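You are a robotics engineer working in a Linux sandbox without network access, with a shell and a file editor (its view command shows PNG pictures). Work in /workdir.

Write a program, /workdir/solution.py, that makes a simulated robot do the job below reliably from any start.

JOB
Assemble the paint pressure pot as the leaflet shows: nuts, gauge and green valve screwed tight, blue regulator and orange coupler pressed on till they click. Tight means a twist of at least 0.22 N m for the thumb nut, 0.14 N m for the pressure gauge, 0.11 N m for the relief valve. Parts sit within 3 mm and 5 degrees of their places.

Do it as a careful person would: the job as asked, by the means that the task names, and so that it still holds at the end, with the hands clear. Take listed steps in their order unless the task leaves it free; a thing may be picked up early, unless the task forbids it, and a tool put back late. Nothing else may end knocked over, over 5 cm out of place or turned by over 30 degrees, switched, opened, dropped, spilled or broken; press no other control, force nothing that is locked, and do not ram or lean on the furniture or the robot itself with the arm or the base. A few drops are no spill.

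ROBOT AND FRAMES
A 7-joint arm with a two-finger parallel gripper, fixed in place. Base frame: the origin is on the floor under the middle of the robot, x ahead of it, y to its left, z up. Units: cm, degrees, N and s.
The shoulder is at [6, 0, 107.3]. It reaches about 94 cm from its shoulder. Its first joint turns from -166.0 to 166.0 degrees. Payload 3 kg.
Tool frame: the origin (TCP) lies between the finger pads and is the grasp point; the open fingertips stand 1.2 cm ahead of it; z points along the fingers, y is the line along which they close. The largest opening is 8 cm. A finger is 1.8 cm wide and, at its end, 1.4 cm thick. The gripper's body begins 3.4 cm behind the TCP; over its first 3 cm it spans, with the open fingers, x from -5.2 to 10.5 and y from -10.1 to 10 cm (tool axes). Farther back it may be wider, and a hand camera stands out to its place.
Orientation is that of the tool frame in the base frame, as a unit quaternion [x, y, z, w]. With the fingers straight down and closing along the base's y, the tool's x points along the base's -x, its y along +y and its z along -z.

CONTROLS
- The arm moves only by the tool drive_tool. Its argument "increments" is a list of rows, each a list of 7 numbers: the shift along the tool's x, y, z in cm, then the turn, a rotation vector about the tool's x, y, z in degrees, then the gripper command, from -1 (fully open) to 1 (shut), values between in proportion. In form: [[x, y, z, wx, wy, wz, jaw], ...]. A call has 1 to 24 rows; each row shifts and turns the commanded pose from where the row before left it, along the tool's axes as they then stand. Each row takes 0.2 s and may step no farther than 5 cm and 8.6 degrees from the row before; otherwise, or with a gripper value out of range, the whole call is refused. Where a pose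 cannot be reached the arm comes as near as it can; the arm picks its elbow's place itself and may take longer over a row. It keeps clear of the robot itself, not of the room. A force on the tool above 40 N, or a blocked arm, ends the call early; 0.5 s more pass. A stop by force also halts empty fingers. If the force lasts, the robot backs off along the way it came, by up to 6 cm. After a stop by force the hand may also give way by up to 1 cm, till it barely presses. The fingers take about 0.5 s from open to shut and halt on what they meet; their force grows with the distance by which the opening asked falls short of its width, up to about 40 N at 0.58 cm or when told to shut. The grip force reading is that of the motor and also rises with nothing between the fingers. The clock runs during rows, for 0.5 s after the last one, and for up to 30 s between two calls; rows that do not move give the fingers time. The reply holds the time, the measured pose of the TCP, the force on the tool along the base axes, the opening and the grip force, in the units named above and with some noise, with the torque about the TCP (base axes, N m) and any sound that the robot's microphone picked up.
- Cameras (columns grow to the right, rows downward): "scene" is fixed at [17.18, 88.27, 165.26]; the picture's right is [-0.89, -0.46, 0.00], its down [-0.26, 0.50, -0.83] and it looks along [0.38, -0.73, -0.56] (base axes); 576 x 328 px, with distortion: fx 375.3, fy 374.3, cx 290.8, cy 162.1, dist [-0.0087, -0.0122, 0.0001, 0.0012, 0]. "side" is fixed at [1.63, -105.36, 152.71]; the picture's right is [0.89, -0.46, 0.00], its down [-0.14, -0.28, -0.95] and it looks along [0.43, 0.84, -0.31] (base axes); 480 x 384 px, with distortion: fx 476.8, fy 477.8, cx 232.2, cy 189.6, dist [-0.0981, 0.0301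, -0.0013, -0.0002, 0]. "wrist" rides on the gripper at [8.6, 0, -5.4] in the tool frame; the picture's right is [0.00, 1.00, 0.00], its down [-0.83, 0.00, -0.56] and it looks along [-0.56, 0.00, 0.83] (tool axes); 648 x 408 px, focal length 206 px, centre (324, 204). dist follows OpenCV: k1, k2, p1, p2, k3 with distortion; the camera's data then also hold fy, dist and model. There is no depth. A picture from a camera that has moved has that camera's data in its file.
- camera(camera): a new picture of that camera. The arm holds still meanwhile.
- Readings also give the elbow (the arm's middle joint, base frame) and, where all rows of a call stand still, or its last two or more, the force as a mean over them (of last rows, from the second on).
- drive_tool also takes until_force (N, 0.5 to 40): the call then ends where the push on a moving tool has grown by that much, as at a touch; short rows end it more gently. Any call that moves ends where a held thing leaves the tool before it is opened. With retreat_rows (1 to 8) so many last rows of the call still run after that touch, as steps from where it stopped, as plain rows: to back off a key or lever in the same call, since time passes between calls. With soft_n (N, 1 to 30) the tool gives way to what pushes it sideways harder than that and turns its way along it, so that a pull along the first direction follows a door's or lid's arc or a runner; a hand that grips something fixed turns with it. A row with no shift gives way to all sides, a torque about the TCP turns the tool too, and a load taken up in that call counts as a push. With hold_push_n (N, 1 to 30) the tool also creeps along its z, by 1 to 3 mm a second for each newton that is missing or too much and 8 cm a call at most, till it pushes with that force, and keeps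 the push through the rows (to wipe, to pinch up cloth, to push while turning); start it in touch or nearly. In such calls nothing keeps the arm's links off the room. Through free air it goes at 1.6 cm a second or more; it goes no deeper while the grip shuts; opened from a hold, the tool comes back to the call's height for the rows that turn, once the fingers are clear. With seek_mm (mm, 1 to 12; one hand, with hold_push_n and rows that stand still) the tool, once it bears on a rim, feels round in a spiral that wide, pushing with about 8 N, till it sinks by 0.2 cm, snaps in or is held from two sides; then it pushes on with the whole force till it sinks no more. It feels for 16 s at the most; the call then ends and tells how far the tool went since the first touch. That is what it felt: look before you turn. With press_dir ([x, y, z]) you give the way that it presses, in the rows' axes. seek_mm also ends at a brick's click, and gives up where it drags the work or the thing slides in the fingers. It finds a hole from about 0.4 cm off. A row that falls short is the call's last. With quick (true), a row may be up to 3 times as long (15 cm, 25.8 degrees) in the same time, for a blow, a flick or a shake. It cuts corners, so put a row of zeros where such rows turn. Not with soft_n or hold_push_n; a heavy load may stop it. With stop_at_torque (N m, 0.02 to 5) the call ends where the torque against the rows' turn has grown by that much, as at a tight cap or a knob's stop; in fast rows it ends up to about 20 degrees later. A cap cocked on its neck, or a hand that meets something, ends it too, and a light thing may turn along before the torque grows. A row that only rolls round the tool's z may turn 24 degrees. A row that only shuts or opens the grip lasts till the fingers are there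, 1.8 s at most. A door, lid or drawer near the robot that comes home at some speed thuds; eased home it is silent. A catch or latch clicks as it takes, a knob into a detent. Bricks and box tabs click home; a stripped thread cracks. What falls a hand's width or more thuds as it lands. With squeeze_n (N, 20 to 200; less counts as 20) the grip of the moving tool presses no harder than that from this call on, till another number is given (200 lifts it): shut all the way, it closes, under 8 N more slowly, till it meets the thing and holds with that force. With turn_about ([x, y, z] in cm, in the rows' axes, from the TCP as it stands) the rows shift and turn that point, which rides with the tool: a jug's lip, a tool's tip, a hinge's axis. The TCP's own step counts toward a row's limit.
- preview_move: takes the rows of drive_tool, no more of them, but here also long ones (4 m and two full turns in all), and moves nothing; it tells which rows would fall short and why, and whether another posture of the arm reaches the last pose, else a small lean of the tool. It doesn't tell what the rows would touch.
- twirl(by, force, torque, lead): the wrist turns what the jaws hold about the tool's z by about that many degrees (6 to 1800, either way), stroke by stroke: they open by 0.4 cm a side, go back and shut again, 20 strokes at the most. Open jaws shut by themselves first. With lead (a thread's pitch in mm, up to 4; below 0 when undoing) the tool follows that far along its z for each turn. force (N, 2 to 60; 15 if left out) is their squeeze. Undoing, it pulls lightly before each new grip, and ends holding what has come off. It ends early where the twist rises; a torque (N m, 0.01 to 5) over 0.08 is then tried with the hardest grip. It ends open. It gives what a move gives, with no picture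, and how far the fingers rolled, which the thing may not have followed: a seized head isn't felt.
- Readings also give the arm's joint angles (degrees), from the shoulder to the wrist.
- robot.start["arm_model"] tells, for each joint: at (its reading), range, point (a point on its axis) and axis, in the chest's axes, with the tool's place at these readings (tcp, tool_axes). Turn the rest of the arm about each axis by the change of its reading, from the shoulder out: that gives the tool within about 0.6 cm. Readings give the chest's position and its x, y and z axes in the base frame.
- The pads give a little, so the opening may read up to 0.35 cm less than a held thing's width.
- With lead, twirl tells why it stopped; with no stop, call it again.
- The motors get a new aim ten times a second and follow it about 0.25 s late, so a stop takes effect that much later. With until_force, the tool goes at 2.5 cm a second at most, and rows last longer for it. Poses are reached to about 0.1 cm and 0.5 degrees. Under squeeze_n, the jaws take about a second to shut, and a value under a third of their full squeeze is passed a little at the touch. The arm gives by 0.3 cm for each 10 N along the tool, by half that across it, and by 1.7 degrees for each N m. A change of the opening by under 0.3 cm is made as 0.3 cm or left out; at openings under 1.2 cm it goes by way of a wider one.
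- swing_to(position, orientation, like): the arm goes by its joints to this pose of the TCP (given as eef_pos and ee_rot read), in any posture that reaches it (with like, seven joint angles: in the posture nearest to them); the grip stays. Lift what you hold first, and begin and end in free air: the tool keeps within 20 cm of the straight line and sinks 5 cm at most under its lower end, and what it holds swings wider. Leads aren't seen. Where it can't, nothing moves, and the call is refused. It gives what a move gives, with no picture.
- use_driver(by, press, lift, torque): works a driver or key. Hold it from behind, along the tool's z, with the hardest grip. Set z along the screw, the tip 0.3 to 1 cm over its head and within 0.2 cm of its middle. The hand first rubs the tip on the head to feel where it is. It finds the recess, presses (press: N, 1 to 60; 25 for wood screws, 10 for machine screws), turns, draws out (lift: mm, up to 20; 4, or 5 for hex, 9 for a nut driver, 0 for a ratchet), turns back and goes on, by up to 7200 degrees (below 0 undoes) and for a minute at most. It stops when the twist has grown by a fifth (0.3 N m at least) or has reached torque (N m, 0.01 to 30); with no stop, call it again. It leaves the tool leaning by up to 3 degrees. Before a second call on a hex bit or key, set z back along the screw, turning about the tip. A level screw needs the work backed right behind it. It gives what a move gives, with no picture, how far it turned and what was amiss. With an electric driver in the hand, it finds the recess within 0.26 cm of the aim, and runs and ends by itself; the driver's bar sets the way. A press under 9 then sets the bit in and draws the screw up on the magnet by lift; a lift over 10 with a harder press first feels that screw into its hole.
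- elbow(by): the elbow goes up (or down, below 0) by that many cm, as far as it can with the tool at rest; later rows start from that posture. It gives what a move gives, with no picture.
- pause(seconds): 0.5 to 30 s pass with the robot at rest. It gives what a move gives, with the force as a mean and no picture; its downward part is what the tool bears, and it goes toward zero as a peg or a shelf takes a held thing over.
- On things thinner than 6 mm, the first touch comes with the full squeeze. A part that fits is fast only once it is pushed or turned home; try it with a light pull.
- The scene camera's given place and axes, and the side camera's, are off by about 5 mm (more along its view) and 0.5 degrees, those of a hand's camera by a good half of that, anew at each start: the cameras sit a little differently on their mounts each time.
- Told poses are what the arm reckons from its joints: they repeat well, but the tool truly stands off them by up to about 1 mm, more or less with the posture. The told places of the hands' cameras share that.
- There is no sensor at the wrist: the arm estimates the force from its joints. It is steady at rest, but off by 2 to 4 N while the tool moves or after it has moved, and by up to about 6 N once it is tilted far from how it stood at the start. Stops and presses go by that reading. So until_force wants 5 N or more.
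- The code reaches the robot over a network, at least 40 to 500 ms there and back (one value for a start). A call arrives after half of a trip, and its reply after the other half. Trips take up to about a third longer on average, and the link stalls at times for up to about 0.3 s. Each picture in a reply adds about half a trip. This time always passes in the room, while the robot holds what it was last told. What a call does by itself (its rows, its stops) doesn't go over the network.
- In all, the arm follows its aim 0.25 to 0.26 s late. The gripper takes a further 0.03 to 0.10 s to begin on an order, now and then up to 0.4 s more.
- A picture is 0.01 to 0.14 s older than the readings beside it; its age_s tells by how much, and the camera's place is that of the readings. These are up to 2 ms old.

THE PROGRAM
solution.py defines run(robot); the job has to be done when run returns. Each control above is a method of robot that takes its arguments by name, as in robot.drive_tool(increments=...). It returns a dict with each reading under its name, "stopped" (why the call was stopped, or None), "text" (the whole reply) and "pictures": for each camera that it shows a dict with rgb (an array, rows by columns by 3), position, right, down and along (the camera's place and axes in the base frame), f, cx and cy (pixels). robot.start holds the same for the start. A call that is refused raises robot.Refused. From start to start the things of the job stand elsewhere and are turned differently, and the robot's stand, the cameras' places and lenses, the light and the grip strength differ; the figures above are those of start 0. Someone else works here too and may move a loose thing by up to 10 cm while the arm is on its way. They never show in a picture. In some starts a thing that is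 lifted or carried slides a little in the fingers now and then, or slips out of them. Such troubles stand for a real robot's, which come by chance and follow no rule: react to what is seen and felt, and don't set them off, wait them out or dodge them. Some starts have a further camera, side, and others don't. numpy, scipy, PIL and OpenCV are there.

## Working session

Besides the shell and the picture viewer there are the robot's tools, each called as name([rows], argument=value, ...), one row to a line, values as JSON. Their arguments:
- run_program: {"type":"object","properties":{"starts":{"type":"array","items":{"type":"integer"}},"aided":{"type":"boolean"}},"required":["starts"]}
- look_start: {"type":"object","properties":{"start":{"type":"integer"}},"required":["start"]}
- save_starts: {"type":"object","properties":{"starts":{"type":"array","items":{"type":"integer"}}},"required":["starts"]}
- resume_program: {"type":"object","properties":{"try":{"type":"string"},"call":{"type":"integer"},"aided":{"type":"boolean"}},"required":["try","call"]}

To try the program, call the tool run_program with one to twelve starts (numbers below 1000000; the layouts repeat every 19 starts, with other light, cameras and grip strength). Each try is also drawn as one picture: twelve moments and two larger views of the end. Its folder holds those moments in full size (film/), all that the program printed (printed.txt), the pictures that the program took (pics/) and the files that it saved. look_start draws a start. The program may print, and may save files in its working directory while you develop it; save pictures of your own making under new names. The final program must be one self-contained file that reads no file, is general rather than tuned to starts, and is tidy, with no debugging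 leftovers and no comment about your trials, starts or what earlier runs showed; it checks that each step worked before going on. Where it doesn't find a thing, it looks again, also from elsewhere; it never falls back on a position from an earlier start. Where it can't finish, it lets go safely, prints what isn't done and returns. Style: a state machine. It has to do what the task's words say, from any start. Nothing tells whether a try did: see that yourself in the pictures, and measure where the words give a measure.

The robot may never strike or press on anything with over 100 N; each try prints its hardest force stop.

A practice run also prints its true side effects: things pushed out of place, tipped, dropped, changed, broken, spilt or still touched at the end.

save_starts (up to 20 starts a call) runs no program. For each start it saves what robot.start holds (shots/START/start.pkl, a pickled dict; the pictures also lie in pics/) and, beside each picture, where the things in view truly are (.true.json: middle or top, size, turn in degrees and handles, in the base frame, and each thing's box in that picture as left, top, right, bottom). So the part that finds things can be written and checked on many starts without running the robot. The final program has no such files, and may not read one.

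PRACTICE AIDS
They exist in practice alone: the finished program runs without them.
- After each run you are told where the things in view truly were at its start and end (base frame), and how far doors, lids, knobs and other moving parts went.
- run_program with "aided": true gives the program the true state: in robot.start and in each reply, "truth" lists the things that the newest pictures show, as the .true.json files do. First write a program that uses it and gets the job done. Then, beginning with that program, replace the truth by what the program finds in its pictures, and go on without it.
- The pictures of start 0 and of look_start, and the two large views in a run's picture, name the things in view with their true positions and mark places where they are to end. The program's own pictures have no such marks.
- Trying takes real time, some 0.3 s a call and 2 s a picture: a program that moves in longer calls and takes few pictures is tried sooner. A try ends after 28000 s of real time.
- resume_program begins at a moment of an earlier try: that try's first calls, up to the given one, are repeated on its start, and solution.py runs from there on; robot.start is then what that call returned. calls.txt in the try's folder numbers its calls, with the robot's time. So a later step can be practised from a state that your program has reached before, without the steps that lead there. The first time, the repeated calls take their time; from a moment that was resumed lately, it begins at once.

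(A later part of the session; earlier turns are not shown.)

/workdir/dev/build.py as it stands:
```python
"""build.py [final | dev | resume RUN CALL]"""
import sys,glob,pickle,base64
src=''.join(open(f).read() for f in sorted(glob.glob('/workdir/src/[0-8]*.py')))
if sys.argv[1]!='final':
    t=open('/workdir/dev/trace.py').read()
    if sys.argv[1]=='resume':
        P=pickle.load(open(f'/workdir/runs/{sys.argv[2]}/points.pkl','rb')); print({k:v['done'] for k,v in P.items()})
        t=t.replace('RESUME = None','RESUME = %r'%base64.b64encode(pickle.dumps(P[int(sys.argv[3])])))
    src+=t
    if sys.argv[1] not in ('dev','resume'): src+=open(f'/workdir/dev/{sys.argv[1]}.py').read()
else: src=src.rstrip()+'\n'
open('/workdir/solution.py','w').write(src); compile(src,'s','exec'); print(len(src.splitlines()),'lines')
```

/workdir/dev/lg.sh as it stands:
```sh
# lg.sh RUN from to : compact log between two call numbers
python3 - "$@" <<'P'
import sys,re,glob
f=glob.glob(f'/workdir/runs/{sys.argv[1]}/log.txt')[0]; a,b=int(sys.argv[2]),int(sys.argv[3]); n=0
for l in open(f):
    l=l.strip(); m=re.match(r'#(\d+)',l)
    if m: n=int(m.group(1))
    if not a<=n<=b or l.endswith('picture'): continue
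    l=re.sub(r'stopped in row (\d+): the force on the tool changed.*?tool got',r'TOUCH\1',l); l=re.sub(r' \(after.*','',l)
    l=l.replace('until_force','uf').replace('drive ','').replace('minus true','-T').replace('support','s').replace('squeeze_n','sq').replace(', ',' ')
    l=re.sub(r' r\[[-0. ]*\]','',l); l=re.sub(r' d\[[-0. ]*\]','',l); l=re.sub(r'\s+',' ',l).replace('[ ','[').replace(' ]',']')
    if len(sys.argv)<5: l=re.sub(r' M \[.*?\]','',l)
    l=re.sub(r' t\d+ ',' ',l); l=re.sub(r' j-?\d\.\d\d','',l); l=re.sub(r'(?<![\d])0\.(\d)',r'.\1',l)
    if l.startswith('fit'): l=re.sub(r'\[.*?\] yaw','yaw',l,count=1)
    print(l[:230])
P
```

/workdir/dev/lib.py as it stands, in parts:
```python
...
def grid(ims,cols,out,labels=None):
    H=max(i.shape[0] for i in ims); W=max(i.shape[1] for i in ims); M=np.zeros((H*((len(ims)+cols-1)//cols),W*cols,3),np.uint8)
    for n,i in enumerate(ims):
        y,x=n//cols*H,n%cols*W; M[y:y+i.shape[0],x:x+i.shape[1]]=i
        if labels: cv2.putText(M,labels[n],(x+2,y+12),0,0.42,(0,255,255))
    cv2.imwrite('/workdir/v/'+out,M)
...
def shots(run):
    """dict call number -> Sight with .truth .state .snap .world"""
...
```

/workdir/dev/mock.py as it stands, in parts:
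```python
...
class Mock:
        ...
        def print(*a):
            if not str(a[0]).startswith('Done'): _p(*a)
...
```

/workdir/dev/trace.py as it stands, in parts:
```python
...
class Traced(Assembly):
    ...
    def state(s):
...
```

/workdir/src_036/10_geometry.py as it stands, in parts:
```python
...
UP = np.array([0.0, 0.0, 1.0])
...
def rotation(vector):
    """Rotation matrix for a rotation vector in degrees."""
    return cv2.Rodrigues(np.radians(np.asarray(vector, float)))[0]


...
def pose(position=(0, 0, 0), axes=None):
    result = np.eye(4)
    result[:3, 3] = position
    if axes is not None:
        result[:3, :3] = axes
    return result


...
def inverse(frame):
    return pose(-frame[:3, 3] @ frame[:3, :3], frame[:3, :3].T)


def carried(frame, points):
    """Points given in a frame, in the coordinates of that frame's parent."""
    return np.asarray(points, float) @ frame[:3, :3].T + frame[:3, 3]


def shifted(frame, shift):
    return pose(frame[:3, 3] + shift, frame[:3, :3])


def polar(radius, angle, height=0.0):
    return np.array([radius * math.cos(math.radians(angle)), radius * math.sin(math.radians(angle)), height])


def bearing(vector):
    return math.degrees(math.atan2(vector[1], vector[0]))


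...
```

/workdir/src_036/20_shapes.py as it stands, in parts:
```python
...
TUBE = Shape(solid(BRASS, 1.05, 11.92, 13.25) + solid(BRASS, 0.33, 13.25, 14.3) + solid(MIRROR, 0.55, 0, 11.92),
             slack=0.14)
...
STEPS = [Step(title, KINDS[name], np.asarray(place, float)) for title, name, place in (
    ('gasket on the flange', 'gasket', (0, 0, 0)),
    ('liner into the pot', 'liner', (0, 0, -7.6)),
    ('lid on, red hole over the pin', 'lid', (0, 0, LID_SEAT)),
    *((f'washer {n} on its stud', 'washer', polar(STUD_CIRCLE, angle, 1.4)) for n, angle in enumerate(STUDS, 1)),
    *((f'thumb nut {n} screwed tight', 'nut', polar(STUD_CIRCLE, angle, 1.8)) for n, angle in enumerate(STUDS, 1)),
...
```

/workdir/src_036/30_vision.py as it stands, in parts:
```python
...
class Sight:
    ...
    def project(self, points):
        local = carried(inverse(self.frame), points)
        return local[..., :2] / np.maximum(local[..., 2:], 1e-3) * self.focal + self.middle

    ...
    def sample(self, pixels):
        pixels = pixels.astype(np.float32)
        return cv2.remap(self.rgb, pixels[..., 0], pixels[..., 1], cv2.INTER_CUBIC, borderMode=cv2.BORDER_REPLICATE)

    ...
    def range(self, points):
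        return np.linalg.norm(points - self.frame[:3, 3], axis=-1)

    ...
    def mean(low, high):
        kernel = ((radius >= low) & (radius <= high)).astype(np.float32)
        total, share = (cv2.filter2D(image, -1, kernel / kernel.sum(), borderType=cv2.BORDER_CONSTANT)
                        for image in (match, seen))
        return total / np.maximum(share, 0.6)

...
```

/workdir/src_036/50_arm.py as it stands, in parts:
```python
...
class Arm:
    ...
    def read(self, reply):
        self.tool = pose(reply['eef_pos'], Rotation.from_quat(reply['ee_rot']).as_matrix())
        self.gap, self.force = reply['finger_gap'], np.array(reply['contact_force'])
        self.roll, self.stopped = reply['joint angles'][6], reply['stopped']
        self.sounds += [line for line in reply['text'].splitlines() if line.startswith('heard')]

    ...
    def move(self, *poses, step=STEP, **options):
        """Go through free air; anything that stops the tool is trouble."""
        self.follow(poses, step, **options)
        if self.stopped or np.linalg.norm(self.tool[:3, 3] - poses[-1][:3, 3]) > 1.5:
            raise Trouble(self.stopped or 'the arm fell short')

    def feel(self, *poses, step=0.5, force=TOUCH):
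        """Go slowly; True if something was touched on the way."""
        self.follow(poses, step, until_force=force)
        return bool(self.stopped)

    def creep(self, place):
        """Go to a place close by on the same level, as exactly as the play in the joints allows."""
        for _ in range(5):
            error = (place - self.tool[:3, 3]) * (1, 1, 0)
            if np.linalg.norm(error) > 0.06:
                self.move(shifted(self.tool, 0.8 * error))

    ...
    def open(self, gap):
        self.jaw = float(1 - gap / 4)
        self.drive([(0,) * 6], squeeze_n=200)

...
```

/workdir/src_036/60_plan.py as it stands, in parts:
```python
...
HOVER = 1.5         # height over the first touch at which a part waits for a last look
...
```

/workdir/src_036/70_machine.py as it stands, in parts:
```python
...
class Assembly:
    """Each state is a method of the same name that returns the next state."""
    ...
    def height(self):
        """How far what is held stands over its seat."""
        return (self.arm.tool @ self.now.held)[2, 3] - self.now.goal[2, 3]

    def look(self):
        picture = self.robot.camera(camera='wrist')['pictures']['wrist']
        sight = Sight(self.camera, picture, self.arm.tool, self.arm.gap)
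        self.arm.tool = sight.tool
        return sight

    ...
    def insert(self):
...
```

run_program(starts=[203,208,200,209,205,207], aided=true)

```text
start 203: the program ran to its end; ended at 208 s after 105 calls; force stops 0; side effects: pp tube is still touched; picture: runs/038_start203/film.png
truly, at the start (base frame, cm): lid gasket middle [65.3, 19.6, 98.7], turned -45.0 degrees; pot liner middle [47.4, 21.9, 102.3], turned -45.0 degrees; pot lid middle [17.3, 64.0, 99.9], turned -45.0 degrees; brass washer middle [-1.4, 53.0, 98.5], turned -45.0 degrees; brass washer middle [3.5, 48.1, 98.5], turned -45.0 degrees; brass washer middle [8.5, 43.1, 98.5], turned -45.0 degrees; pickup tube middle [54.1, 10.3, 104.8], turned -45.0 degrees; thumb nut middle [2.9, 57.2, 98.9], turned -45.0 degrees; thumb nut middle [7.9, 52.2, 98.9], turned -45.0 degrees; thumb nut middle [12.8, 47.3, 98.9], turned -45.0 degrees; pressure gauge middle [47.4, 4.9, 99.8], turned -45.0 degrees; relief valve middle [42.8, 9.5, 99.6], turned -45.0 degrees; air regulator middle [52.3, 0.0, 100.2], turned -45.0 degrees; hose coupler middle [38.5, 13.8, 99.4], turned -45.0 degrees; pressure pot body middle [31.1, 33.2, 103.6], turned -45.0 degrees; leaflet middle [47.5, 49.6, 115.4], turned -45.0 degrees
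truly, at the end (base frame, cm): lid gasket middle [65.3, 19.6, 98.7], turned -45.0 degrees; pot liner middle [47.4, 21.9, 102.3], turned -45.0 degrees; pot lid middle [17.3, 64.0, 99.9], turned -45.0 degrees; brass washer middle [-1.4, 53.0, 98.5], turned -45.0 degrees; pickup tube middle [54.2, 10.2, 119.8], turned -44.0 degrees; thumb nut middle [2.9, 57.2, 98.9], turned -45.0 degrees; thumb nut middle [7.9, 52.2, 98.9], turned -45.0 degrees; thumb nut middle [12.8, 47.3, 98.9], turned -45.0 degrees; pressure gauge middle [47.4, 5.0, 99.8], turned -45.0 degrees; relief valve middle [42.8, 9.5, 99.6], turned -45.0 degrees; air regulator middle [52.3, 0.0, 100.2], turned -45.0 degrees; hose coupler middle [38.5, 13.8, 99.4], turned -45.0 degrees; brass knob middle [75.1, 8.9, 93.4], turned -45.0 degrees; brass knob middle [78.5, 12.3, 93.4], turned -45.0 degrees; pressure pot body middle [31.1, 33.2, 103.6], turned -45.0 degrees; cordless driver battery catch middle [81.4, 5.5, 94.6], turned to -0.0 degrees (shut 0.0, open 20.0)
truly, parts that move: cordless driver battery catch turns from 0 (shut) to 20 (open) degrees: -0 at the start, -0 to -0 on the way, -0 at the end
105 Traceback (most recent call last):
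  File "solution.py", line 2061, in run
    job.run()
    ~~~~~~~^^
  File "solution.py", line 1387, in run
    state = getattr(self, state.name.lower())()
  File "solution.py", line 2092, in _choose
    tool = arm.drawn_in(downward(places[5 * n + 3 * k] + (kind.grip + h) * UP, arm.azimuth(places[0]) + turn))
                                 ~~~~~~^^^^^^^^^^^^^^^
IndexError: list index out of range

calls 105 t 208 cpu 7

start 208: the program ran to its end; ended at 193 s after 106 calls; force stops 0; side effects: pp tube is still touched; picture: runs/038_start208/film.png
truly, at the start (base frame, cm): lid gasket middle [72.3, 19.6, 98.7], turned -45.0 degrees; pot liner middle [54.4, 21.9, 102.3], turned -45.0 degrees; pot lid middle [24.4, 64.0, 99.9], turned -45.0 degrees; brass washer middle [5.7, 53.0, 98.5], turned -45.0 degrees; brass washer middle [10.6, 48.1, 98.5], turned -45.0 degrees; brass washer middle [15.6, 43.1, 98.5], turned -45.0 degrees; pickup tube middle [61.2, 10.3, 104.8], turned -45.0 degrees; thumb nut middle [10.0, 57.2, 98.9], turned -45.0 degrees; thumb nut middle [15.0, 52.2, 98.9], turned -45.0 degrees; thumb nut middle [19.9, 47.3, 98.9], turned -45.0 degrees; pressure gauge middle [54.4, 4.9, 99.8], turned -45.0 degrees; relief valve middle [49.9, 9.5, 99.6], turned -45.0 degrees; air regulator middle [59.4, 0.0, 100.2], turned -45.0 degrees; hose coupler middle [45.6, 13.8, 99.4], turned -45.0 degrees; pressure pot body middle [38.2, 33.2, 103.6], turned -45.0 degrees; leaflet middle [54.6, 49.6, 115.4], turned -45.0 degrees
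truly, at the end (base frame, cm): lid gasket middle [72.3, 19.6, 98.7], turned -45.0 degrees; pot liner middle [54.4, 21.9, 102.3], turned -45.0 degrees; pot lid middle [24.4, 64.0, 99.9], turned -45.0 degrees; brass washer middle [5.7, 53.0, 98.5], turned -45.0 degrees; brass washer middle [10.6, 48.1, 98.5], turned -45.0 degrees; brass washer middle [15.6, 43.1, 98.5], turned -45.0 degrees; pickup tube middle [61.2, 10.2, 119.7], turned -59.0 degrees; thumb nut middle [10.0, 57.2, 98.9], turned -45.0 degrees; thumb nut middle [15.0, 52.2, 98.9], turned -45.0 degrees; thumb nut middle [19.9, 47.3, 98.9], turned -45.0 degrees; pressure gauge middle [54.4, 5.0, 99.8], turned -45.0 degrees; relief valve middle [49.9, 9.5, 99.6], turned -45.0 degrees; air regulator middle [59.4, 0.0, 100.2], turned -45.0 degrees; hose coupler middle [45.6, 13.8, 99.4], turned -45.0 degrees; brass knob middle [82.2, 8.9, 93.4], turned -45.0 degrees; brass knob middle [85.6, 12.3, 93.4], turned -45.0 degrees
106 Traceback (most recent call last):
  File "solution.py", line 2061, in run
    job.run()
    ~~~~~~~^^
  File "solution.py", line 1387, in run
    state = getattr(self, state.name.lower())()
  File "solution.py", line 2092, in _choose
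    tool = arm.drawn_in(downward(places[5 * n + 3 * k] + (kind.grip + h) * UP, arm.azimuth(places[0]) + turn))
                                 ~~~~~~^^^^^^^^^^^^^^^
IndexError: list index out of range

calls 106 t 192 cpu 7

start 200: the program ran to its end; ended at 150 s after 84 calls; force stops 1, the hardest at 43 N; side effects: none; picture: runs/038_start200/film.png
truly, at the start (base frame, cm): lid gasket middle [60.0, -22.3, 98.7], turned -90.0 degrees; pot liner middle [49.0, -8.0, 102.3], turned -90.0 degrees; pot lid middle [57.5, 43.0, 99.9], turned -90.0 degrees; brass washer middle [36.5, 48.5, 98.5], turned -90.0 degrees; brass washer middle [36.5, 41.5, 98.5], turned -90.0 degrees; brass washer middle [36.5, 34.5, 98.5], turned -90.0 degrees; pickup tube middle [45.5, -21.0, 104.8], turned -90.0 degrees; thumb nut middle [42.5, 48.3, 98.9], turned -90.0 degrees; thumb nut middle [42.5, 41.3, 98.9], turned -90.0 degrees; thumb nut middle [42.5, 34.3, 98.9], turned -90.0 degrees; pressure gauge middle [37.0, -20.0, 99.8], turned -90.0 degrees; relief valve middle [37.0, -13.5, 99.6], turned -90.0 degrees; air regulator middle [37.0, -27.0, 100.2], turned -90.0 degrees; hose coupler middle [37.0, -7.5, 99.4], turned -90.0 degrees; pressure pot body middle [45.5, 11.5, 103.6], turned -90.0 degrees
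truly, at the end (base frame, cm): lid gasket middle [60.0, -22.3, 98.7], turned -90.0 degrees; pot liner middle [49.0, -8.0, 102.3], turned -90.0 degrees; pot lid middle [57.5, 43.0, 99.9], turned -90.0 degrees; brass washer middle [36.5, 48.5, 98.5], turned -90.0 degrees; brass washer middle [36.5, 41.5, 98.5], turned -90.0 degrees; brass washer middle [36.5, 34.5, 98.5], turned -90.0 degrees; pickup tube middle [45.3, 11.5, 106.4], turned -90.0 degrees; thumb nut middle [42.5, 48.3, 98.9], turned -90.0 degrees; thumb nut middle [42.5, 41.3, 98.9], turned -90.0 degrees; thumb nut middle [42.5, 34.3, 98.9], turned -90.0 degrees; pressure gauge middle [37.0, -20.0, 99.8], turned -90.0 degrees; relief valve middle [37.0, -13.5, 99.6], turned -90.0 degrees; air regulator middle [37.0, -27.0, 100.2], turned -90.0 degrees; hose coupler middle [37.0, -7.5, 99.4], turned -90.0 degrees; pressure pot body middle [45.5, 11.5, 103.6], turned -90.0 degrees; leaflet middle [68.4, 11.3, 115.4], turned -90.0 degrees
28 CHOOSE: stopped in row 14: the force on the tool passed its limit at 4
45 VERIFY: the tube is not on its seat
73 VERIFY: the tube is not on its seat
81 RETRIEVE: the jaws closed to 0.67 cm, not on the tube
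84 Traceback (most recent call last):
  File "solution.py", line 2061, in run
    job.run()
    ~~~~~~~^^
  File "solution.py", line 1387, in run
    state = getattr(self, state.name.lower())()
  File "solution.py", line 2071, in _choose
    part = s.now.part = next(p for p in world.loose if p.kind is kind)
                        ~~~~^^^^^^^^^^^^^^^^^^^^^^^^^^^^^^^^^^^^^^^^^^
StopIteration

calls 84 t 150 cpu 4

start 209: the program ran to its end; ended at 164 s after 90 calls; force stops 0; side effects: pp tube is still touched; picture: runs/038_start209/film.png
truly, at the start (base frame, cm): lid gasket middle [75.0, -22.3, 98.7], turned -90.0 degrees; pot liner middle [64.0, -8.0, 102.3], turned -90.0 degrees; pot lid middle [72.5, 43.0, 99.9], turned -90.0 degrees; brass washer middle [51.5, 48.5, 98.5], turned -90.0 degrees; brass washer middle [51.5, 41.5, 98.5], turned -90.0 degrees; brass washer middle [51.5, 34.5, 98.5], turned -90.0 degrees; pickup tube middle [60.5, -21.0, 104.8], turned -90.0 degrees; thumb nut middle [57.5, 48.3, 98.9], turned -90.0 degrees; thumb nut middle [57.5, 41.3, 98.9], turned -90.0 degrees; thumb nut middle [57.5, 34.3, 98.9], turned -90.0 degrees; pressure gauge middle [52.0, -20.0, 99.8], turned -90.0 degrees; relief valve middle [52.0, -13.5, 99.6], turned -90.0 degrees; air regulator middle [52.0, -27.0, 100.2], turned -90.0 degrees; hose coupler middle [52.0, -7.5, 99.4], turned -90.0 degrees; pressure pot body middle [60.5, 11.5, 103.6], turned -90.0 degrees; pressure pot work board middle [70.0, 11.5, 97.0], turned -90.0 degrees
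truly, at the end (base frame, cm): lid gasket middle [75.0, -22.3, 98.7], turned -90.0 degrees; pot liner middle [64.0, -8.0, 102.3], turned -90.0 degrees; pot lid middle [72.5, 43.0, 99.9], turned -90.0 degrees; brass washer middle [51.5, 48.5, 98.5], turned -90.0 degrees; brass washer middle [51.5, 41.5, 98.5], turned -90.0 degrees; brass washer middle [51.5, 34.5, 98.5], turned -90.0 degrees; pickup tube middle [60.1, -21.0, 109.3], turned -75.0 degrees; thumb nut middle [57.5, 48.3, 98.9], turned -90.0 degrees; thumb nut middle [57.5, 41.3, 98.9], turned -90.0 degrees; thumb nut middle [57.5, 34.3, 98.9], turned -90.0 degrees; pressure gauge middle [52.0, -20.0, 99.8], turned -90.0 degrees; relief valve middle [52.0, -13.5, 99.6], turned -90.0 degrees; air regulator middle [52.0, -27.0, 100.2], turned -90.0 degrees; hose coupler middle [52.0, -7.5, 99.4], turned -90.0 degrees; brass knob middle [74.4, -36.8, 93.4], turned -90.0 degrees; brass knob middle [79.2, -36.8, 93.4], turned -90.0 degrees
calls 90 t 164 cpu 6

start 205: the program ran to its end; ended at 173 s after 90 calls; force stops 0; side effects: pp tube is still touched; picture: runs/038_start205/film.png
truly, at the start (base frame, cm): lid gasket middle [79.4, 33.7, 98.7], turned -45.0 degrees; pot liner middle [61.5, 36.1, 102.3], turned -45.0 degrees; pot lid middle [31.5, 78.1, 99.9], turned -45.0 degrees; brass washer middle [12.7, 67.2, 98.5], turned -45.0 degrees; brass washer middle [17.7, 62.2, 98.5], turned -45.0 degrees; brass washer middle [22.6, 57.3, 98.5], turned -45.0 degrees; pickup tube middle [68.2, 24.4, 104.8], turned -45.0 degrees; thumb nut middle [17.1, 71.3, 98.9], turned -45.0 degrees; thumb nut middle [22.0, 66.4, 98.9], turned -45.0 degrees; thumb nut middle [27.0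, 61.4, 98.9], turned -45.0 degrees; pressure gauge middle [61.5, 19.1, 99.8], turned -45.0 degrees; relief valve middle [56.9, 23.7, 99.6], turned -45.0 degrees; air regulator middle [66.5, 14.1, 100.2], turned -45.0 degrees; hose coupler middle [52.7, 27.9, 99.4], turned -45.0 degrees
truly, at the end (base frame, cm): lid gasket middle [79.4, 33.7, 98.7], turned -45.0 degrees; pot liner middle [63.5, 36.0, 102.3], turned -40.0 degrees; pot lid middle [31.5, 78.1, 99.9], turned -45.0 degrees; brass washer middle [12.7, 67.2, 98.5], turned -45.0 degrees; brass washer middle [17.7, 62.2, 98.5], turned -45.0 degrees; brass washer middle [22.6, 57.3, 98.5], turned -45.0 degrees; pickup tube middle [68.1, 24.2, 109.3], turned -31.0 degrees; thumb nut middle [17.1, 71.3, 98.9], turned -45.0 degrees; thumb nut middle [22.0, 66.4, 98.9], turned -45.0 degrees; thumb nut middle [27.0, 61.4, 98.9], turned -45.0 degrees; pressure gauge middle [61.5, 19.1, 99.8], turned -45.0 degrees; relief valve middle [56.9, 23.7, 99.6], turned -45.0 degrees; air regulator middle [66.5, 14.1, 100.2], turned -45.0 degrees; hose coupler middle [52.7, 27.9, 99.4], turned -45.0 degrees; brass knob middle [89.2, 23.1, 93.4], turned -45.0 degrees; brass knob middle [92.6, 26.4, 93.4], turned -45.0 degrees
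calls 90 t 173 cpu 6

start 207: the program ran to its end; ended at 141 s after 81 calls; force stops 1, the hardest at 40 N; side effects: none; picture: runs/038_start207/film.png
truly, at the start (base frame, cm): lid gasket middle [70.0, -17.3, 98.7], turned -90.0 degrees; pot liner middle [59.0, -3.0, 102.3], turned -90.0 degrees; pot lid middle [67.5, 48.0, 99.9], turned -90.0 degrees; brass washer middle [46.5, 53.5, 98.5], turned -90.0 degrees; brass washer middle [46.5, 46.5, 98.5], turned -90.0 degrees; brass washer middle [46.5, 39.5, 98.5], turned -90.0 degrees; pickup tube middle [55.5, -16.0, 104.8], turned -90.0 degrees; thumb nut middle [52.5, 53.3, 98.9], turned -90.0 degrees; thumb nut middle [52.5, 46.3, 98.9], turned -90.0 degrees; thumb nut middle [52.5, 39.3, 98.9], turned -90.0 degrees; pressure gauge middle [47.0, -15.0, 99.8], turned -90.0 degrees; relief valve middle [47.0, -8.5, 99.6], turned -90.0 degrees; air regulator middle [47.0, -22.0, 100.2], turned -90.0 degrees; hose coupler middle [47.0, -2.5, 99.4], turned -90.0 degrees
truly, at the end (base frame, cm): lid gasket middle [70.0, -17.3, 98.7], turned -90.0 degrees; pot liner middle [59.0, -3.0, 102.3], turned -90.0 degrees; pot lid middle [67.5, 48.0, 99.9], turned -90.0 degrees; brass washer middle [46.5, 53.5, 98.5], turned -90.0 degrees; brass washer middle [46.5, 46.5, 98.5], turned -90.0 degrees; brass washer middle [46.5, 39.5, 98.5], turned -90.0 degrees; pickup tube middle [55.4, 16.6, 106.4], turned -75.0 degrees; thumb nut middle [52.5, 53.3, 98.9], turned -90.0 degrees; thumb nut middle [52.5, 46.3, 98.9], turned -90.0 degrees; thumb nut middle [52.5, 39.3, 98.9], turned -90.0 degrees; pressure gauge middle [47.0, -15.0, 99.8], turned -90.0 degrees; relief valve middle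 [47.0, -8.5, 99.6], turned -90.0 degrees; air regulator middle [47.0, -22.0, 100.2], turned -90.0 degrees; hose coupler middle [47.0, -2.5, 99.4], turned -90.0 degrees; pressure pot body middle [55.5, 16.5, 103.6], turned -90.0 degrees; pressure pot work board middle [65.0, 16.5, 97.0], turned -90.0 degrees
28 CHOOSE: stopped in row 13: the force on the tool passed its limit at 4
44 VERIFY: the tube is not on its seat
70 VERIFY: the tube is not on its seat
78 RETRIEVE: the jaws closed to 0.72 cm, not on the tube
81 Traceback (most recent call last):
  File "solution.py", line 2061, in run
    job.run()
    ~~~~~~~^^
  File "solution.py", line 1387, in run
    state = getattr(self, state.name.lower())()
  File "solution.py", line 2071, in _choose
    part = s.now.part = next(p for p in world.loose if p.kind is kind)
                        ~~~~^^^^^^^^^^^^^^^^^^^^^^^^^^^^^^^^^^^^^^^^^^
StopIteration

calls 81 t 141 cpu 4
```

```bash
cd /workdir; bash dev/lg.sh 038_start200 25 30; cat > dev/t21.py <<'E'
exec(open('/workdir/dev/lib.py').read())
ims,labs=[],[]
for r in sys.argv[1:]:
    for n,s in shots(r).items():
        if s.state.startswith('tube'):
            im=s.raw[130:215,299:349,::-1]; ims.append(np.ascontiguousarray(cv2.resize(im,None,fx=2.0,fy=2.0,interpolation=cv2.INTER_CUBIC)[::-1,::-1])); labs.append(s.state[5:])
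grid(ims,12,'t21.png',labs); print(len(ims))
print([t for t in s.truth if 'tube' in t['name']])
E
python3 dev/t21.py 038_start203 038_start208 038_start209 038_start205
```

```text
#26 n3 d[-.09 .07 -9.33] -> [45.56 -20.98 125.75] F [-1.4 -.2 -1.2] gap 1.93 J7 23.0
#28 n15 d[-21.2 13.78 11.1] r[0. 0. -15.] -> [70.74 -16.47 124.58] F [-.3 1.4 .2] gap 1.93 J7 -12.4 stopped in row 14: the force on the tool passed its limit at 43 N (the readings are from after the stop); the commanded pose is no
CHOOSE: stopped in row 14: the force on the tool passed its limit at 43 N (the readings are from after the stop); the commanded pose is now the measured one
== recover pickup tube through the lid
#29 n3 -> [70.72 -16.43 124.58] F [-.1 .7 -1.3] gap 1.93 J7 -12.3
== carry pickup tube through the lid
#30 n16 d[33.59 16.77 -1.65] r[4. 0. 14.] -> [45.45 11.36 126.4] F [-1.6 -.9 -.6] gap 1.93 J7 60.2
68
[{'name': 'pickup tube', 'centre': [30.9, 66.2, 115.0], 'size': [2.3, 2.0, 14.4], 'yaw': -114.0, 'tilt': 13, 'foot_top_z': [107.6, 122.3]}]
```

View /workdir/v/t21.png

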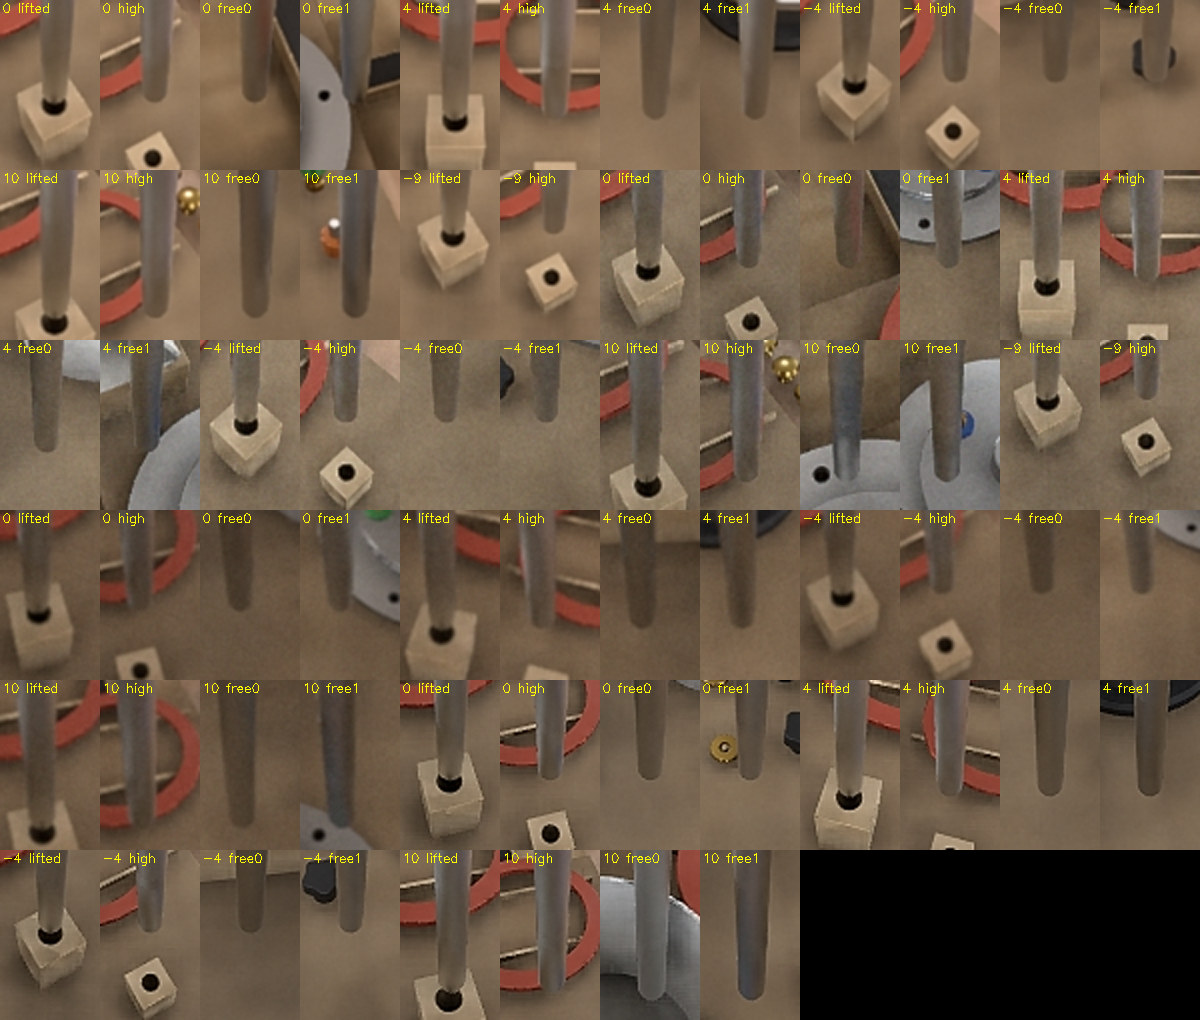

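```bash
cd /workdir; bash dev/lg.sh 038_start207 28 28 | cut -c1-140; cat > dev/t22.py <<'E'
exec(open('/workdir/dev/lib.py').read())
def tip_scores(sights, shape, held, angles, inset=0.13):
    radius = shape.radius[-1]
    pivot = held @ pose((shape.low[0] + shape.high[0]) / 2 * UP)
    head = pose(pivot[:3, 3])
    eye = (inverse(sights[0].tool) @ sights[0].frame)[:3, 3]
    out = []
    P = []
    frames = [head @ pose(axes=rotation((0, a, 0))) @ inverse(head) @ held for a in angles]
    for frame in frames:
        facing = bearing(carried(inverse(frame), eye))
        pts = []
        for r in (radius - inset, radius + inset):
            dz = (radius - r) * 1.5
            pts.append([polar(r, facing + a, dz) for a in range(-60, 61, 20)] + [polar(r, facing + 86 * s, h) for h in (0.5, 1.1, 1.7, -1.4, -2.0, -2.6) for s in (-1, 1)])
        P.append(carried(frame, pts))
    P = np.array(P)     # N,2,M,3
    C = []
    for s in sights:
        px = s.project(carried(s.tool, P))
        c = s.sample(px[:, 1]) - s.sample(px[:, 0])
        C.append(c)
    return np.array(C), frames
def score(C, k=12):
    end = np.linalg.norm(C[:, :, :7].mean(2), axis=-1)
    def side(a): return np.linalg.norm(C[:, :, a:a + 6].reshape(*C.shape[:2], 3, 2, 3).mean(2), axis=-1)
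    f = lambda x: x / (x + k)
    sc = f(end) + 0.5 * (f(side(7)) - f(side(13))).mean(-1)
    return sc
if __name__ == '__main__':
  A = np.arange(-16, 16.01, 0.2)
  for r in sys.argv[1:]:
    S = [s for s in shots(r).values() if s.state.startswith('tube')]
    for lean, G in itertools.groupby(S, key=lambda s: s.state.split()[1]):
        G = list(G); held = G[0].snap['held']
        C, frames = tip_scores(G, TUBE, held, A); sc = score(C)
        o = [f'{A[x.argmax()]:5.1f}({x.max():.2f})' for x in sc]
        m = sc.mean(0); far = np.abs(A - A[m.argmax()]) > 1.5
        print(r[-3:], f'{lean:>3}', *o, f'| mean {A[m.argmax()]:5.1f} {m.max():.2f} second {m[far].max():.2f}')
E
python3 dev/t22.py 038_start203 038_start208 038_start209 038_start205
```

```text
#28 n13 d[-21.32 9.19 11.03] r[0. 0. -6.] -> [77.08 -11.09 117.28] F [-.7 1.2 -.1] gap 2.13 J7 -11.2 stopped in row 13: the force on the too
CHOOSE: stopped in row 13: the force on the tool passed its limit at 40 N (the readings are from after the stop); the commanded pose is now 
== recover pickup tube through the lid
203   0   2.8(1.30)  -0.6(1.13)  -0.0(1.00)   0.4(1.04) | mean  -0.0 0.99 second 0.74
203   4   2.4(1.30)  15.8(1.05)  -1.0(1.14)  -1.0(1.07) | mean  -0.6 0.96 second 0.72
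203  -4   3.4(1.30)  -0.6(1.19)  -0.0(1.11)   1.8(1.01) | mean  -0.4 0.93 second 0.80
203  10   4.2(1.24)  -0.2(1.11)  -0.4(1.14)  -1.0(1.15) | mean  -0.2 1.05 second 0.81
203  -9   3.0(1.23)  -0.2(1.14) | mean  -0.2 0.98 second 0.92
208   0   2.4(1.27)   0.2(1.04)  -1.0(0.91)  -0.0(0.92) | mean  -0.2 0.91 second 0.63
208   4   3.2(1.31)  14.8(1.00)  -0.2(1.09)  -0.0(0.99) | mean  -0.0 0.88 second 0.83
208  -4   3.2(1.27)  -0.8(1.09)  -0.4(1.08)  -0.8(1.01) | mean  -0.6 1.00 second 0.64
208  10   3.6(1.32)  15.4(1.01)  -0.4(1.08)  -0.6(1.23) | mean  -0.4 1.02 second 0.82
208  -9   3.0(1.23)  11.0(1.09) | mean  11.6 1.00 second 0.91
209   0   2.8(1.25)  14.0(0.99)  -0.4(1.13)  -0.4(1.07) | mean  -0.2 0.95 second 0.64
209   4   4.0(1.24)  16.0(1.14)  -0.8(1.08)  -0.2(1.10) | mean  -0.2 0.96 second 0.70
209  -4   3.4(1.22)   0.2(1.13)  -0.0(1.13)  -0.4(1.10) | mean   0.2 1.03 second 0.68
209  10   2.8(1.28)   1.4(0.95)   0.2(1.06)   0.6(1.03) | mean   0.6 0.93 second 0.79
205   0   2.8(1.34)  13.6(1.09)  -0.6(1.13)  -0.6(1.04) | mean  -0.6 1.00 second 0.67
205   4   3.2(1.35)  14.8(1.06)  -0.6(1.12)  -0.2(1.10) | mean  -0.2 0.97 second 0.76
205  -4   2.6(1.24)  -0.6(1.05)  -0.2(1.04)  -0.0(1.16) | mean  -0.2 1.01 second 0.63
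205  10   3.2(1.29)  15.4(1.08)   1.4(1.02)   1.6(1.18) | mean   2.2 0.98 second 0.91
```

```bash
cd /workdir; cat > dev/tubehole.py <<'E'

STEPS[:] = [STEPS[0], STEPS[2], STEPS[11]]
def _insert(s):
    if s.kind.name != 'tube': return Assembly.insert(s)
    arm, now, kind = s.arm, s.now, s.kind
    tool = now.goal @ inverse(now.held)
    hover = shifted(tool, (kind.entry + HOVER) * UP)
    def views(tag):
        for k, side in enumerate((-2.5, 2.5, 0)):
            arm.move(hover @ pose((0, side, -3 - 2 * (k == 2))))
            s.at = f'tube {tag} view{k}'; s.look()
        arm.move(hover); s.at = f'tube {tag} hover'; s.look()
    views('first')
    for dx, dy in [(0, 0)] + [(a * d, b * d) for d in (0.15, 0.25, 0.35) for a, b in ((1, 0), (0, 1), (-1, 0), (0, -1))]:
        aim = tool @ pose((dx, dy, 0))
        arm.move(shifted(aim, (kind.entry + 0.5) * UP))
        arm.creep(aim[:3, 3])
        before = inverse(tool) @ arm.tool
        hit = arm.feel(shifted(arm.tool, -1.3 * UP), step=0.1, force=5)
        after = inverse(tool) @ arm.tool
        print(f'TRY {dx} {dy} foot {(before @ now.held)[:2, 3] - now.held[:2, 3]} hit {hit} height {s.height() - kind.entry:.2f} F {arm.force}')
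        arm.move(shifted(arm.tool, 1.3 * UP))
        if hit: views(f'{dx},{dy}')
    arm.move(hover); views('last')
    return None
Traced.insert = _insert
E
python3 dev/build.py tubehole
```

```text
2091 lines
```

run_program(starts=[203,208,209])

```text
start 203: the program ran to its end; ended at 248 s after 184 calls; force stops 0; side effects: pp tube is still touched; picture: runs/039_start203/film.png
truly, at the start (base frame, cm): lid gasket middle [65.3, 19.6, 98.7], turned -45.0 degrees; pot liner middle [47.4, 21.9, 102.3], turned -45.0 degrees; pot lid middle [17.3, 64.0, 99.9], turned -45.0 degrees; brass washer middle [-1.4, 53.0, 98.5], turned -45.0 degrees; brass washer middle [3.5, 48.1, 98.5], turned -45.0 degrees; brass washer middle [8.5, 43.1, 98.5], turned -45.0 degrees; pickup tube middle [54.1, 10.3, 104.8], turned -45.0 degrees; thumb nut middle [2.9, 57.2, 98.9], turned -45.0 degrees; thumb nut middle [7.9, 52.2, 98.9], turned -45.0 degrees; thumb nut middle [12.8, 47.3, 98.9], turned -45.0 degrees; pressure gauge middle [47.4, 4.9, 99.8], turned -45.0 degrees; relief valve middle [42.8, 9.5, 99.6], turned -45.0 degrees; air regulator middle [52.3, 0.0, 100.2], turned -45.0 degrees; hose coupler middle [38.5, 13.8, 99.4], turned -45.0 degrees; pressure pot body middle [31.1, 33.2, 103.6], turned -45.0 degrees; leaflet middle [47.5, 49.6, 115.4], turned -45.0 degrees
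truly, at the end (base frame, cm): lid gasket middle [31.2, 33.2, 107.1], turned -30.0 degrees; pot liner middle [47.4, 21.9, 102.3], turned -45.0 degrees; pot lid middle [31.2, 33.3, 109.7], turned -45.0 degrees; brass washer middle [-1.4, 53.0, 98.5], turned -45.0 degrees; brass washer middle [3.5, 48.1, 98.5], turned -45.0 degrees; brass washer middle [8.5, 43.1, 98.5], turned -45.0 degrees; pickup tube middle [31.2, 33.4, 120.6], turned -46.0 degrees; thumb nut middle [2.9, 57.2, 98.9], turned -45.0 degrees; thumb nut middle [7.9, 52.2, 98.9], turned -45.0 degrees; thumb nut middle [12.8, 47.3, 98.9], turned -45.0 degrees; pressure gauge middle [47.4, 4.9, 99.8], turned -45.0 degrees; relief valve middle [42.8, 9.5, 99.6], turned -45.0 degrees; air regulator middle [52.3, 0.0, 100.2], turned -45.0 degrees; hose coupler middle [38.5, 13.8, 99.4], turned -45.0 degrees; pressure pot body middle [31.1, 33.2, 103.6], turned -45.0 degrees; leaflet middle [47.5, 49.6, 115.4], turned -45.0 degrees
truly, parts that move: palm sander switch turns from 0 (shut) to 50 (open) degrees: -0 at the start, -0 to -0 on the way, -0 at the end
77 TRY 0 0 foot [0.15 0.02] hit False height -0.80 F [-0.1  0.1  1.3]
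80 TRY 0.15 0.0 foot [0.12 0.  ] hit False height -0.81 F [-0.4  0.6  1.1
83 TRY 0.0 0.15 foot [0.01 0.14] hit False height -0.74 F [ 0.1 -0.9  0.1
88 TRY -0.15 0.0 foot [-0.17 -0.03] hit True height -0.01 F [ 0.3 -0.6  1
99 TRY 0.0 -0.15 foot [ 0.08 -0.21] hit False height -0.79 F [0.1 1.5 0.6
102 TRY 0.25 0.0 foot [ 0.42 -0.03] hit True height -0.02 F [0.3 0.6 0.5]
113 TRY 0.0 0.25 foot [0.03 0.29] hit True height -0.02 F [-1.7  0.4  1.1]
125 TRY -0.25 0.0 foot [-0.15  0.08] hit True height -0.02 F [0.1 0.  0.6]
136 TRY 0.0 -0.25 foot [ 0.11 -0.24] hit False height -0.79 F [-1.   2.4  
139 TRY 0.35 0.0 foot [0.47 0.03] hit True height 0.02 F [-0.4  1.   1.1]
150 TRY 0.0 0.35 foot [-0.01  0.38] hit True height -0.01 F [0.5 0.  1.6]
163 TRY -0.35 0.0 foot [-0.32 -0.04] hit True height -0.01 F [-0.3  1.1  1
174 TRY 0.0 -0.35 foot [ 0.15 -0.32] hit False height -0.71 F [0.5 2.3 1.1
calls 184 t 247 cpu 7

start 208: the program ran to its end; ended at 219 s after 202 calls; force stops 0; side effects: pp tube is still touched; picture: runs/039_start208/film.png
truly, at the start (base frame, cm): lid gasket middle [72.3, 19.6, 98.7], turned -45.0 degrees; pot liner middle [54.4, 21.9, 102.3], turned -45.0 degrees; pot lid middle [24.4, 64.0, 99.9], turned -45.0 degrees; brass washer middle [5.7, 53.0, 98.5], turned -45.0 degrees; brass washer middle [10.6, 48.1, 98.5], turned -45.0 degrees; brass washer middle [15.6, 43.1, 98.5], turned -45.0 degrees; pickup tube middle [61.2, 10.3, 104.8], turned -45.0 degrees; thumb nut middle [10.0, 57.2, 98.9], turned -45.0 degrees; thumb nut middle [15.0, 52.2, 98.9], turned -45.0 degrees; thumb nut middle [19.9, 47.3, 98.9], turned -45.0 degrees; pressure gauge middle [54.4, 4.9, 99.8], turned -45.0 degrees; relief valve middle [49.9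, 9.5, 99.6], turned -45.0 degrees; air regulator middle [59.4, 0.0, 100.2], turned -45.0 degrees; hose coupler middle [45.6, 13.8, 99.4], turned -45.0 degrees; pressure pot body middle [38.2, 33.2, 103.6], turned -45.0 degrees; leaflet middle [54.6, 49.6, 115.4], turned -45.0 degrees
truly, at the end (base frame, cm): lid gasket middle [38.3, 33.2, 107.1], turned -30.0 degrees; pot liner middle [54.4, 21.9, 102.3], turned -45.0 degrees; pot lid middle [38.2, 33.2, 109.7], turned -45.0 degrees; brass washer middle [5.7, 53.0, 98.5], turned -45.0 degrees; brass washer middle [10.6, 48.1, 98.5], turned -45.0 degrees; brass washer middle [15.6, 43.1, 98.5], turned -45.0 degrees; pickup tube middle [38.2, 33.3, 120.8], turned -29.0 degrees; thumb nut middle [10.0, 57.2, 98.9], turned -45.0 degrees; thumb nut middle [15.0, 52.2, 98.9], turned -45.0 degrees; thumb nut middle [19.9, 47.3, 98.9], turned -45.0 degrees; pressure gauge middle [54.4, 4.9, 99.8], turned -45.0 degrees; relief valve middle [49.9, 9.5, 99.6], turned -45.0 degrees; air regulator middle [59.4, 0.0, 100.2], turned -45.0 degrees; hose coupler middle [45.6, 13.8, 99.4], turned -45.0 degrees; pressure pot body middle [38.2, 33.2, 103.6], turned -45.0 degrees; leaflet middle [54.6, 49.6, 115.4], turned -45.0 degrees
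truly, parts that move: palm sander switch turns from 0 (shut) to 50 (open) degrees: -0 at the start, -0 to -0 on the way, -0 at the end
78 TRY 0 0 foot [-0.02  0.01] hit False height -0.76 F [ 1.9  0.  -1.2]
81 TRY 0.15 0.0 foot [ 0.24 -0.06] hit True height -0.13 F [ 0.7 -2.  -0.
96 TRY 0.0 0.15 foot [0.09 0.11] hit False height -0.76 F [0.2 0.7 0.6]
102 TRY -0.15 0.0 foot [-0.18 -0.03] hit False height -0.77 F [ 0.7  0.2 -
105 TRY 0.0 -0.15 foot [ 0.01 -0.19] hit False height -0.72 F [ 0.8 -1.4 -
109 TRY 0.25 0.0 foot [0.33 0.05] hit True height -0.12 F [ 1.6  0.9 -1. ]
121 TRY 0.0 0.25 foot [-0.01  0.24] hit True height -0.12 F [-0.4  0.   0.
132 TRY -0.25 0.0 foot [-0.26 -0.04] hit True height -0.14 F [ 2.1 -1.8 -1
143 TRY 0.0 -0.25 foot [ 0.   -0.31] hit True height -0.13 F [ 0.1 -1.2 -0
154 TRY 0.35 0.0 foot [0.35 0.07] hit True height -0.13 F [ 3.6 -1.9  1.5]
167 TRY 0.0 0.35 foot [-0.05  0.21] hit True height -0.13 F [ 1.3 -2.4 -0.
178 TRY -0.35 0.0 foot [-0.23 -0.06] hit False height -0.80 F [ 2.9 -1.5 -
184 TRY 0.0 -0.35 foot [ 0.07 -0.39] hit True height -0.10 F [2.9 0.4 0.6]
calls 202 t 219 cpu 7

start 209: the program ran to its end; ended at 222 s after 195 calls; force stops 0; side effects: pp tube is still touched; picture: runs/039_start209/film.png
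truly, at the start (base frame, cm): lid gasket middle [75.0, -22.3, 98.7], turned -90.0 degrees; pot liner middle [64.0, -8.0, 102.3], turned -90.0 degrees; pot lid middle [72.5, 43.0, 99.9], turned -90.0 degrees; brass washer middle [51.5, 48.5, 98.5], turned -90.0 degrees; brass washer middle [51.5, 41.5, 98.5], turned -90.0 degrees; brass washer middle [51.5, 34.5, 98.5], turned -90.0 degrees; pickup tube middle [60.5, -21.0, 104.8], turned -90.0 degrees; thumb nut middle [57.5, 48.3, 98.9], turned -90.0 degrees; thumb nut middle [57.5, 41.3, 98.9], turned -90.0 degrees; thumb nut middle [57.5, 34.3, 98.9], turned -90.0 degrees; pressure gauge middle [52.0, -20.0, 99.8], turned -90.0 degrees; relief valve middle [52.0, -13.5, 99.6], turned -90.0 degrees; air regulator middle [52.0, -27.0, 100.2], turned -90.0 degrees; hose coupler middle [52.0, -7.5, 99.4], turned -90.0 degrees; pressure pot body middle [60.5, 11.5, 103.6], turned -90.0 degrees; pressure pot work board middle [70.0, 11.5, 97.0], turned -90.0 degrees
truly, at the end (base frame, cm): lid gasket middle [60.5, 11.4, 107.1], turned -75.0 degrees; pot liner middle [64.0, -8.0, 102.3], turned -90.0 degrees; pot lid middle [60.6, 11.5, 109.7], turned -91.0 degrees; brass washer middle [51.5, 48.5, 98.5], turned -90.0 degrees; brass washer middle [51.5, 41.5, 98.5], turned -90.0 degrees; brass washer middle [51.5, 34.5, 98.5], turned -90.0 degrees; pickup tube middle [60.6, 11.5, 120.7], turned -102.0 degrees; thumb nut middle [57.5, 48.3, 98.9], turned -90.0 degrees; thumb nut middle [57.5, 41.3, 98.9], turned -90.0 degrees; thumb nut middle [57.5, 34.3, 98.9], turned -90.0 degrees; pressure gauge middle [52.0, -20.0, 99.8], turned -90.0 degrees; relief valve middle [52.0, -13.5, 99.6], turned -90.0 degrees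; air regulator middle [52.0, -27.0, 100.2], turned -90.0 degrees; hose coupler middle [52.0, -7.5, 99.4], turned -90.0 degrees; pressure pot body middle [60.5, 11.5, 103.6], turned -90.0 degrees; leaflet middle [83.7, 11.5, 115.4], turned -90.0 degrees
truly, parts that move: palm sander switch turns from 0 (shut) to 50 (open) degrees: -0 at the start, -0 to -0 on the way, -0 at the end
81 TRY 0 0 foot [-0.01 -0.05] hit False height -0.74 F [1.7 2.7 1. ]
84 TRY 0.15 0.0 foot [ 0.11 -0.13] hit False height -0.76 F [ 1.7  0.6 -2
88 TRY 0.0 0.15 foot [-0.08  0.08] hit False height -0.75 F [1.1 0.4 0.7]
92 TRY -0.15 0.0 foot [-0.11 -0.02] hit False height -0.77 F [ 2.1  0.9 -
95 TRY 0.0 -0.15 foot [-0.05 -0.22] hit False height -0.82 F [ 0.4  1.8 -
98 TRY 0.25 0.0 foot [ 0.25 -0.05] hit True height 0.02 F [ 2.9  1.1 -0.9
109 TRY 0.0 0.25 foot [-0.06  0.3 ] hit True height 0.00 F [ 2.   0.1 -1.4
121 TRY -0.25 0.0 foot [-0.31 -0.1 ] hit True height 0.03 F [1.9 0.5 0.3]
132 TRY 0.0 -0.25 foot [-0.03 -0.29] hit True height 0.02 F [ 0.9  0.8 -0.
143 TRY 0.35 0.0 foot [ 0.4  -0.09] hit True height 0.01 F [2.1 0.6 0.5]
154 TRY 0.0 0.35 foot [-0.11  0.26] hit True height 0.02 F [ 3.1  0.3 -0.5
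165 TRY -0.35 0.0 foot [-0.28 -0.09] hit True height 0.03 F [ 1.1  0.9 -1.
177 TRY 0.0 -0.35 foot [-0.05 -0.49] hit True height 0.00 F [ 1.4 -0.3  1.
calls 195 t 221 cpu 7
```

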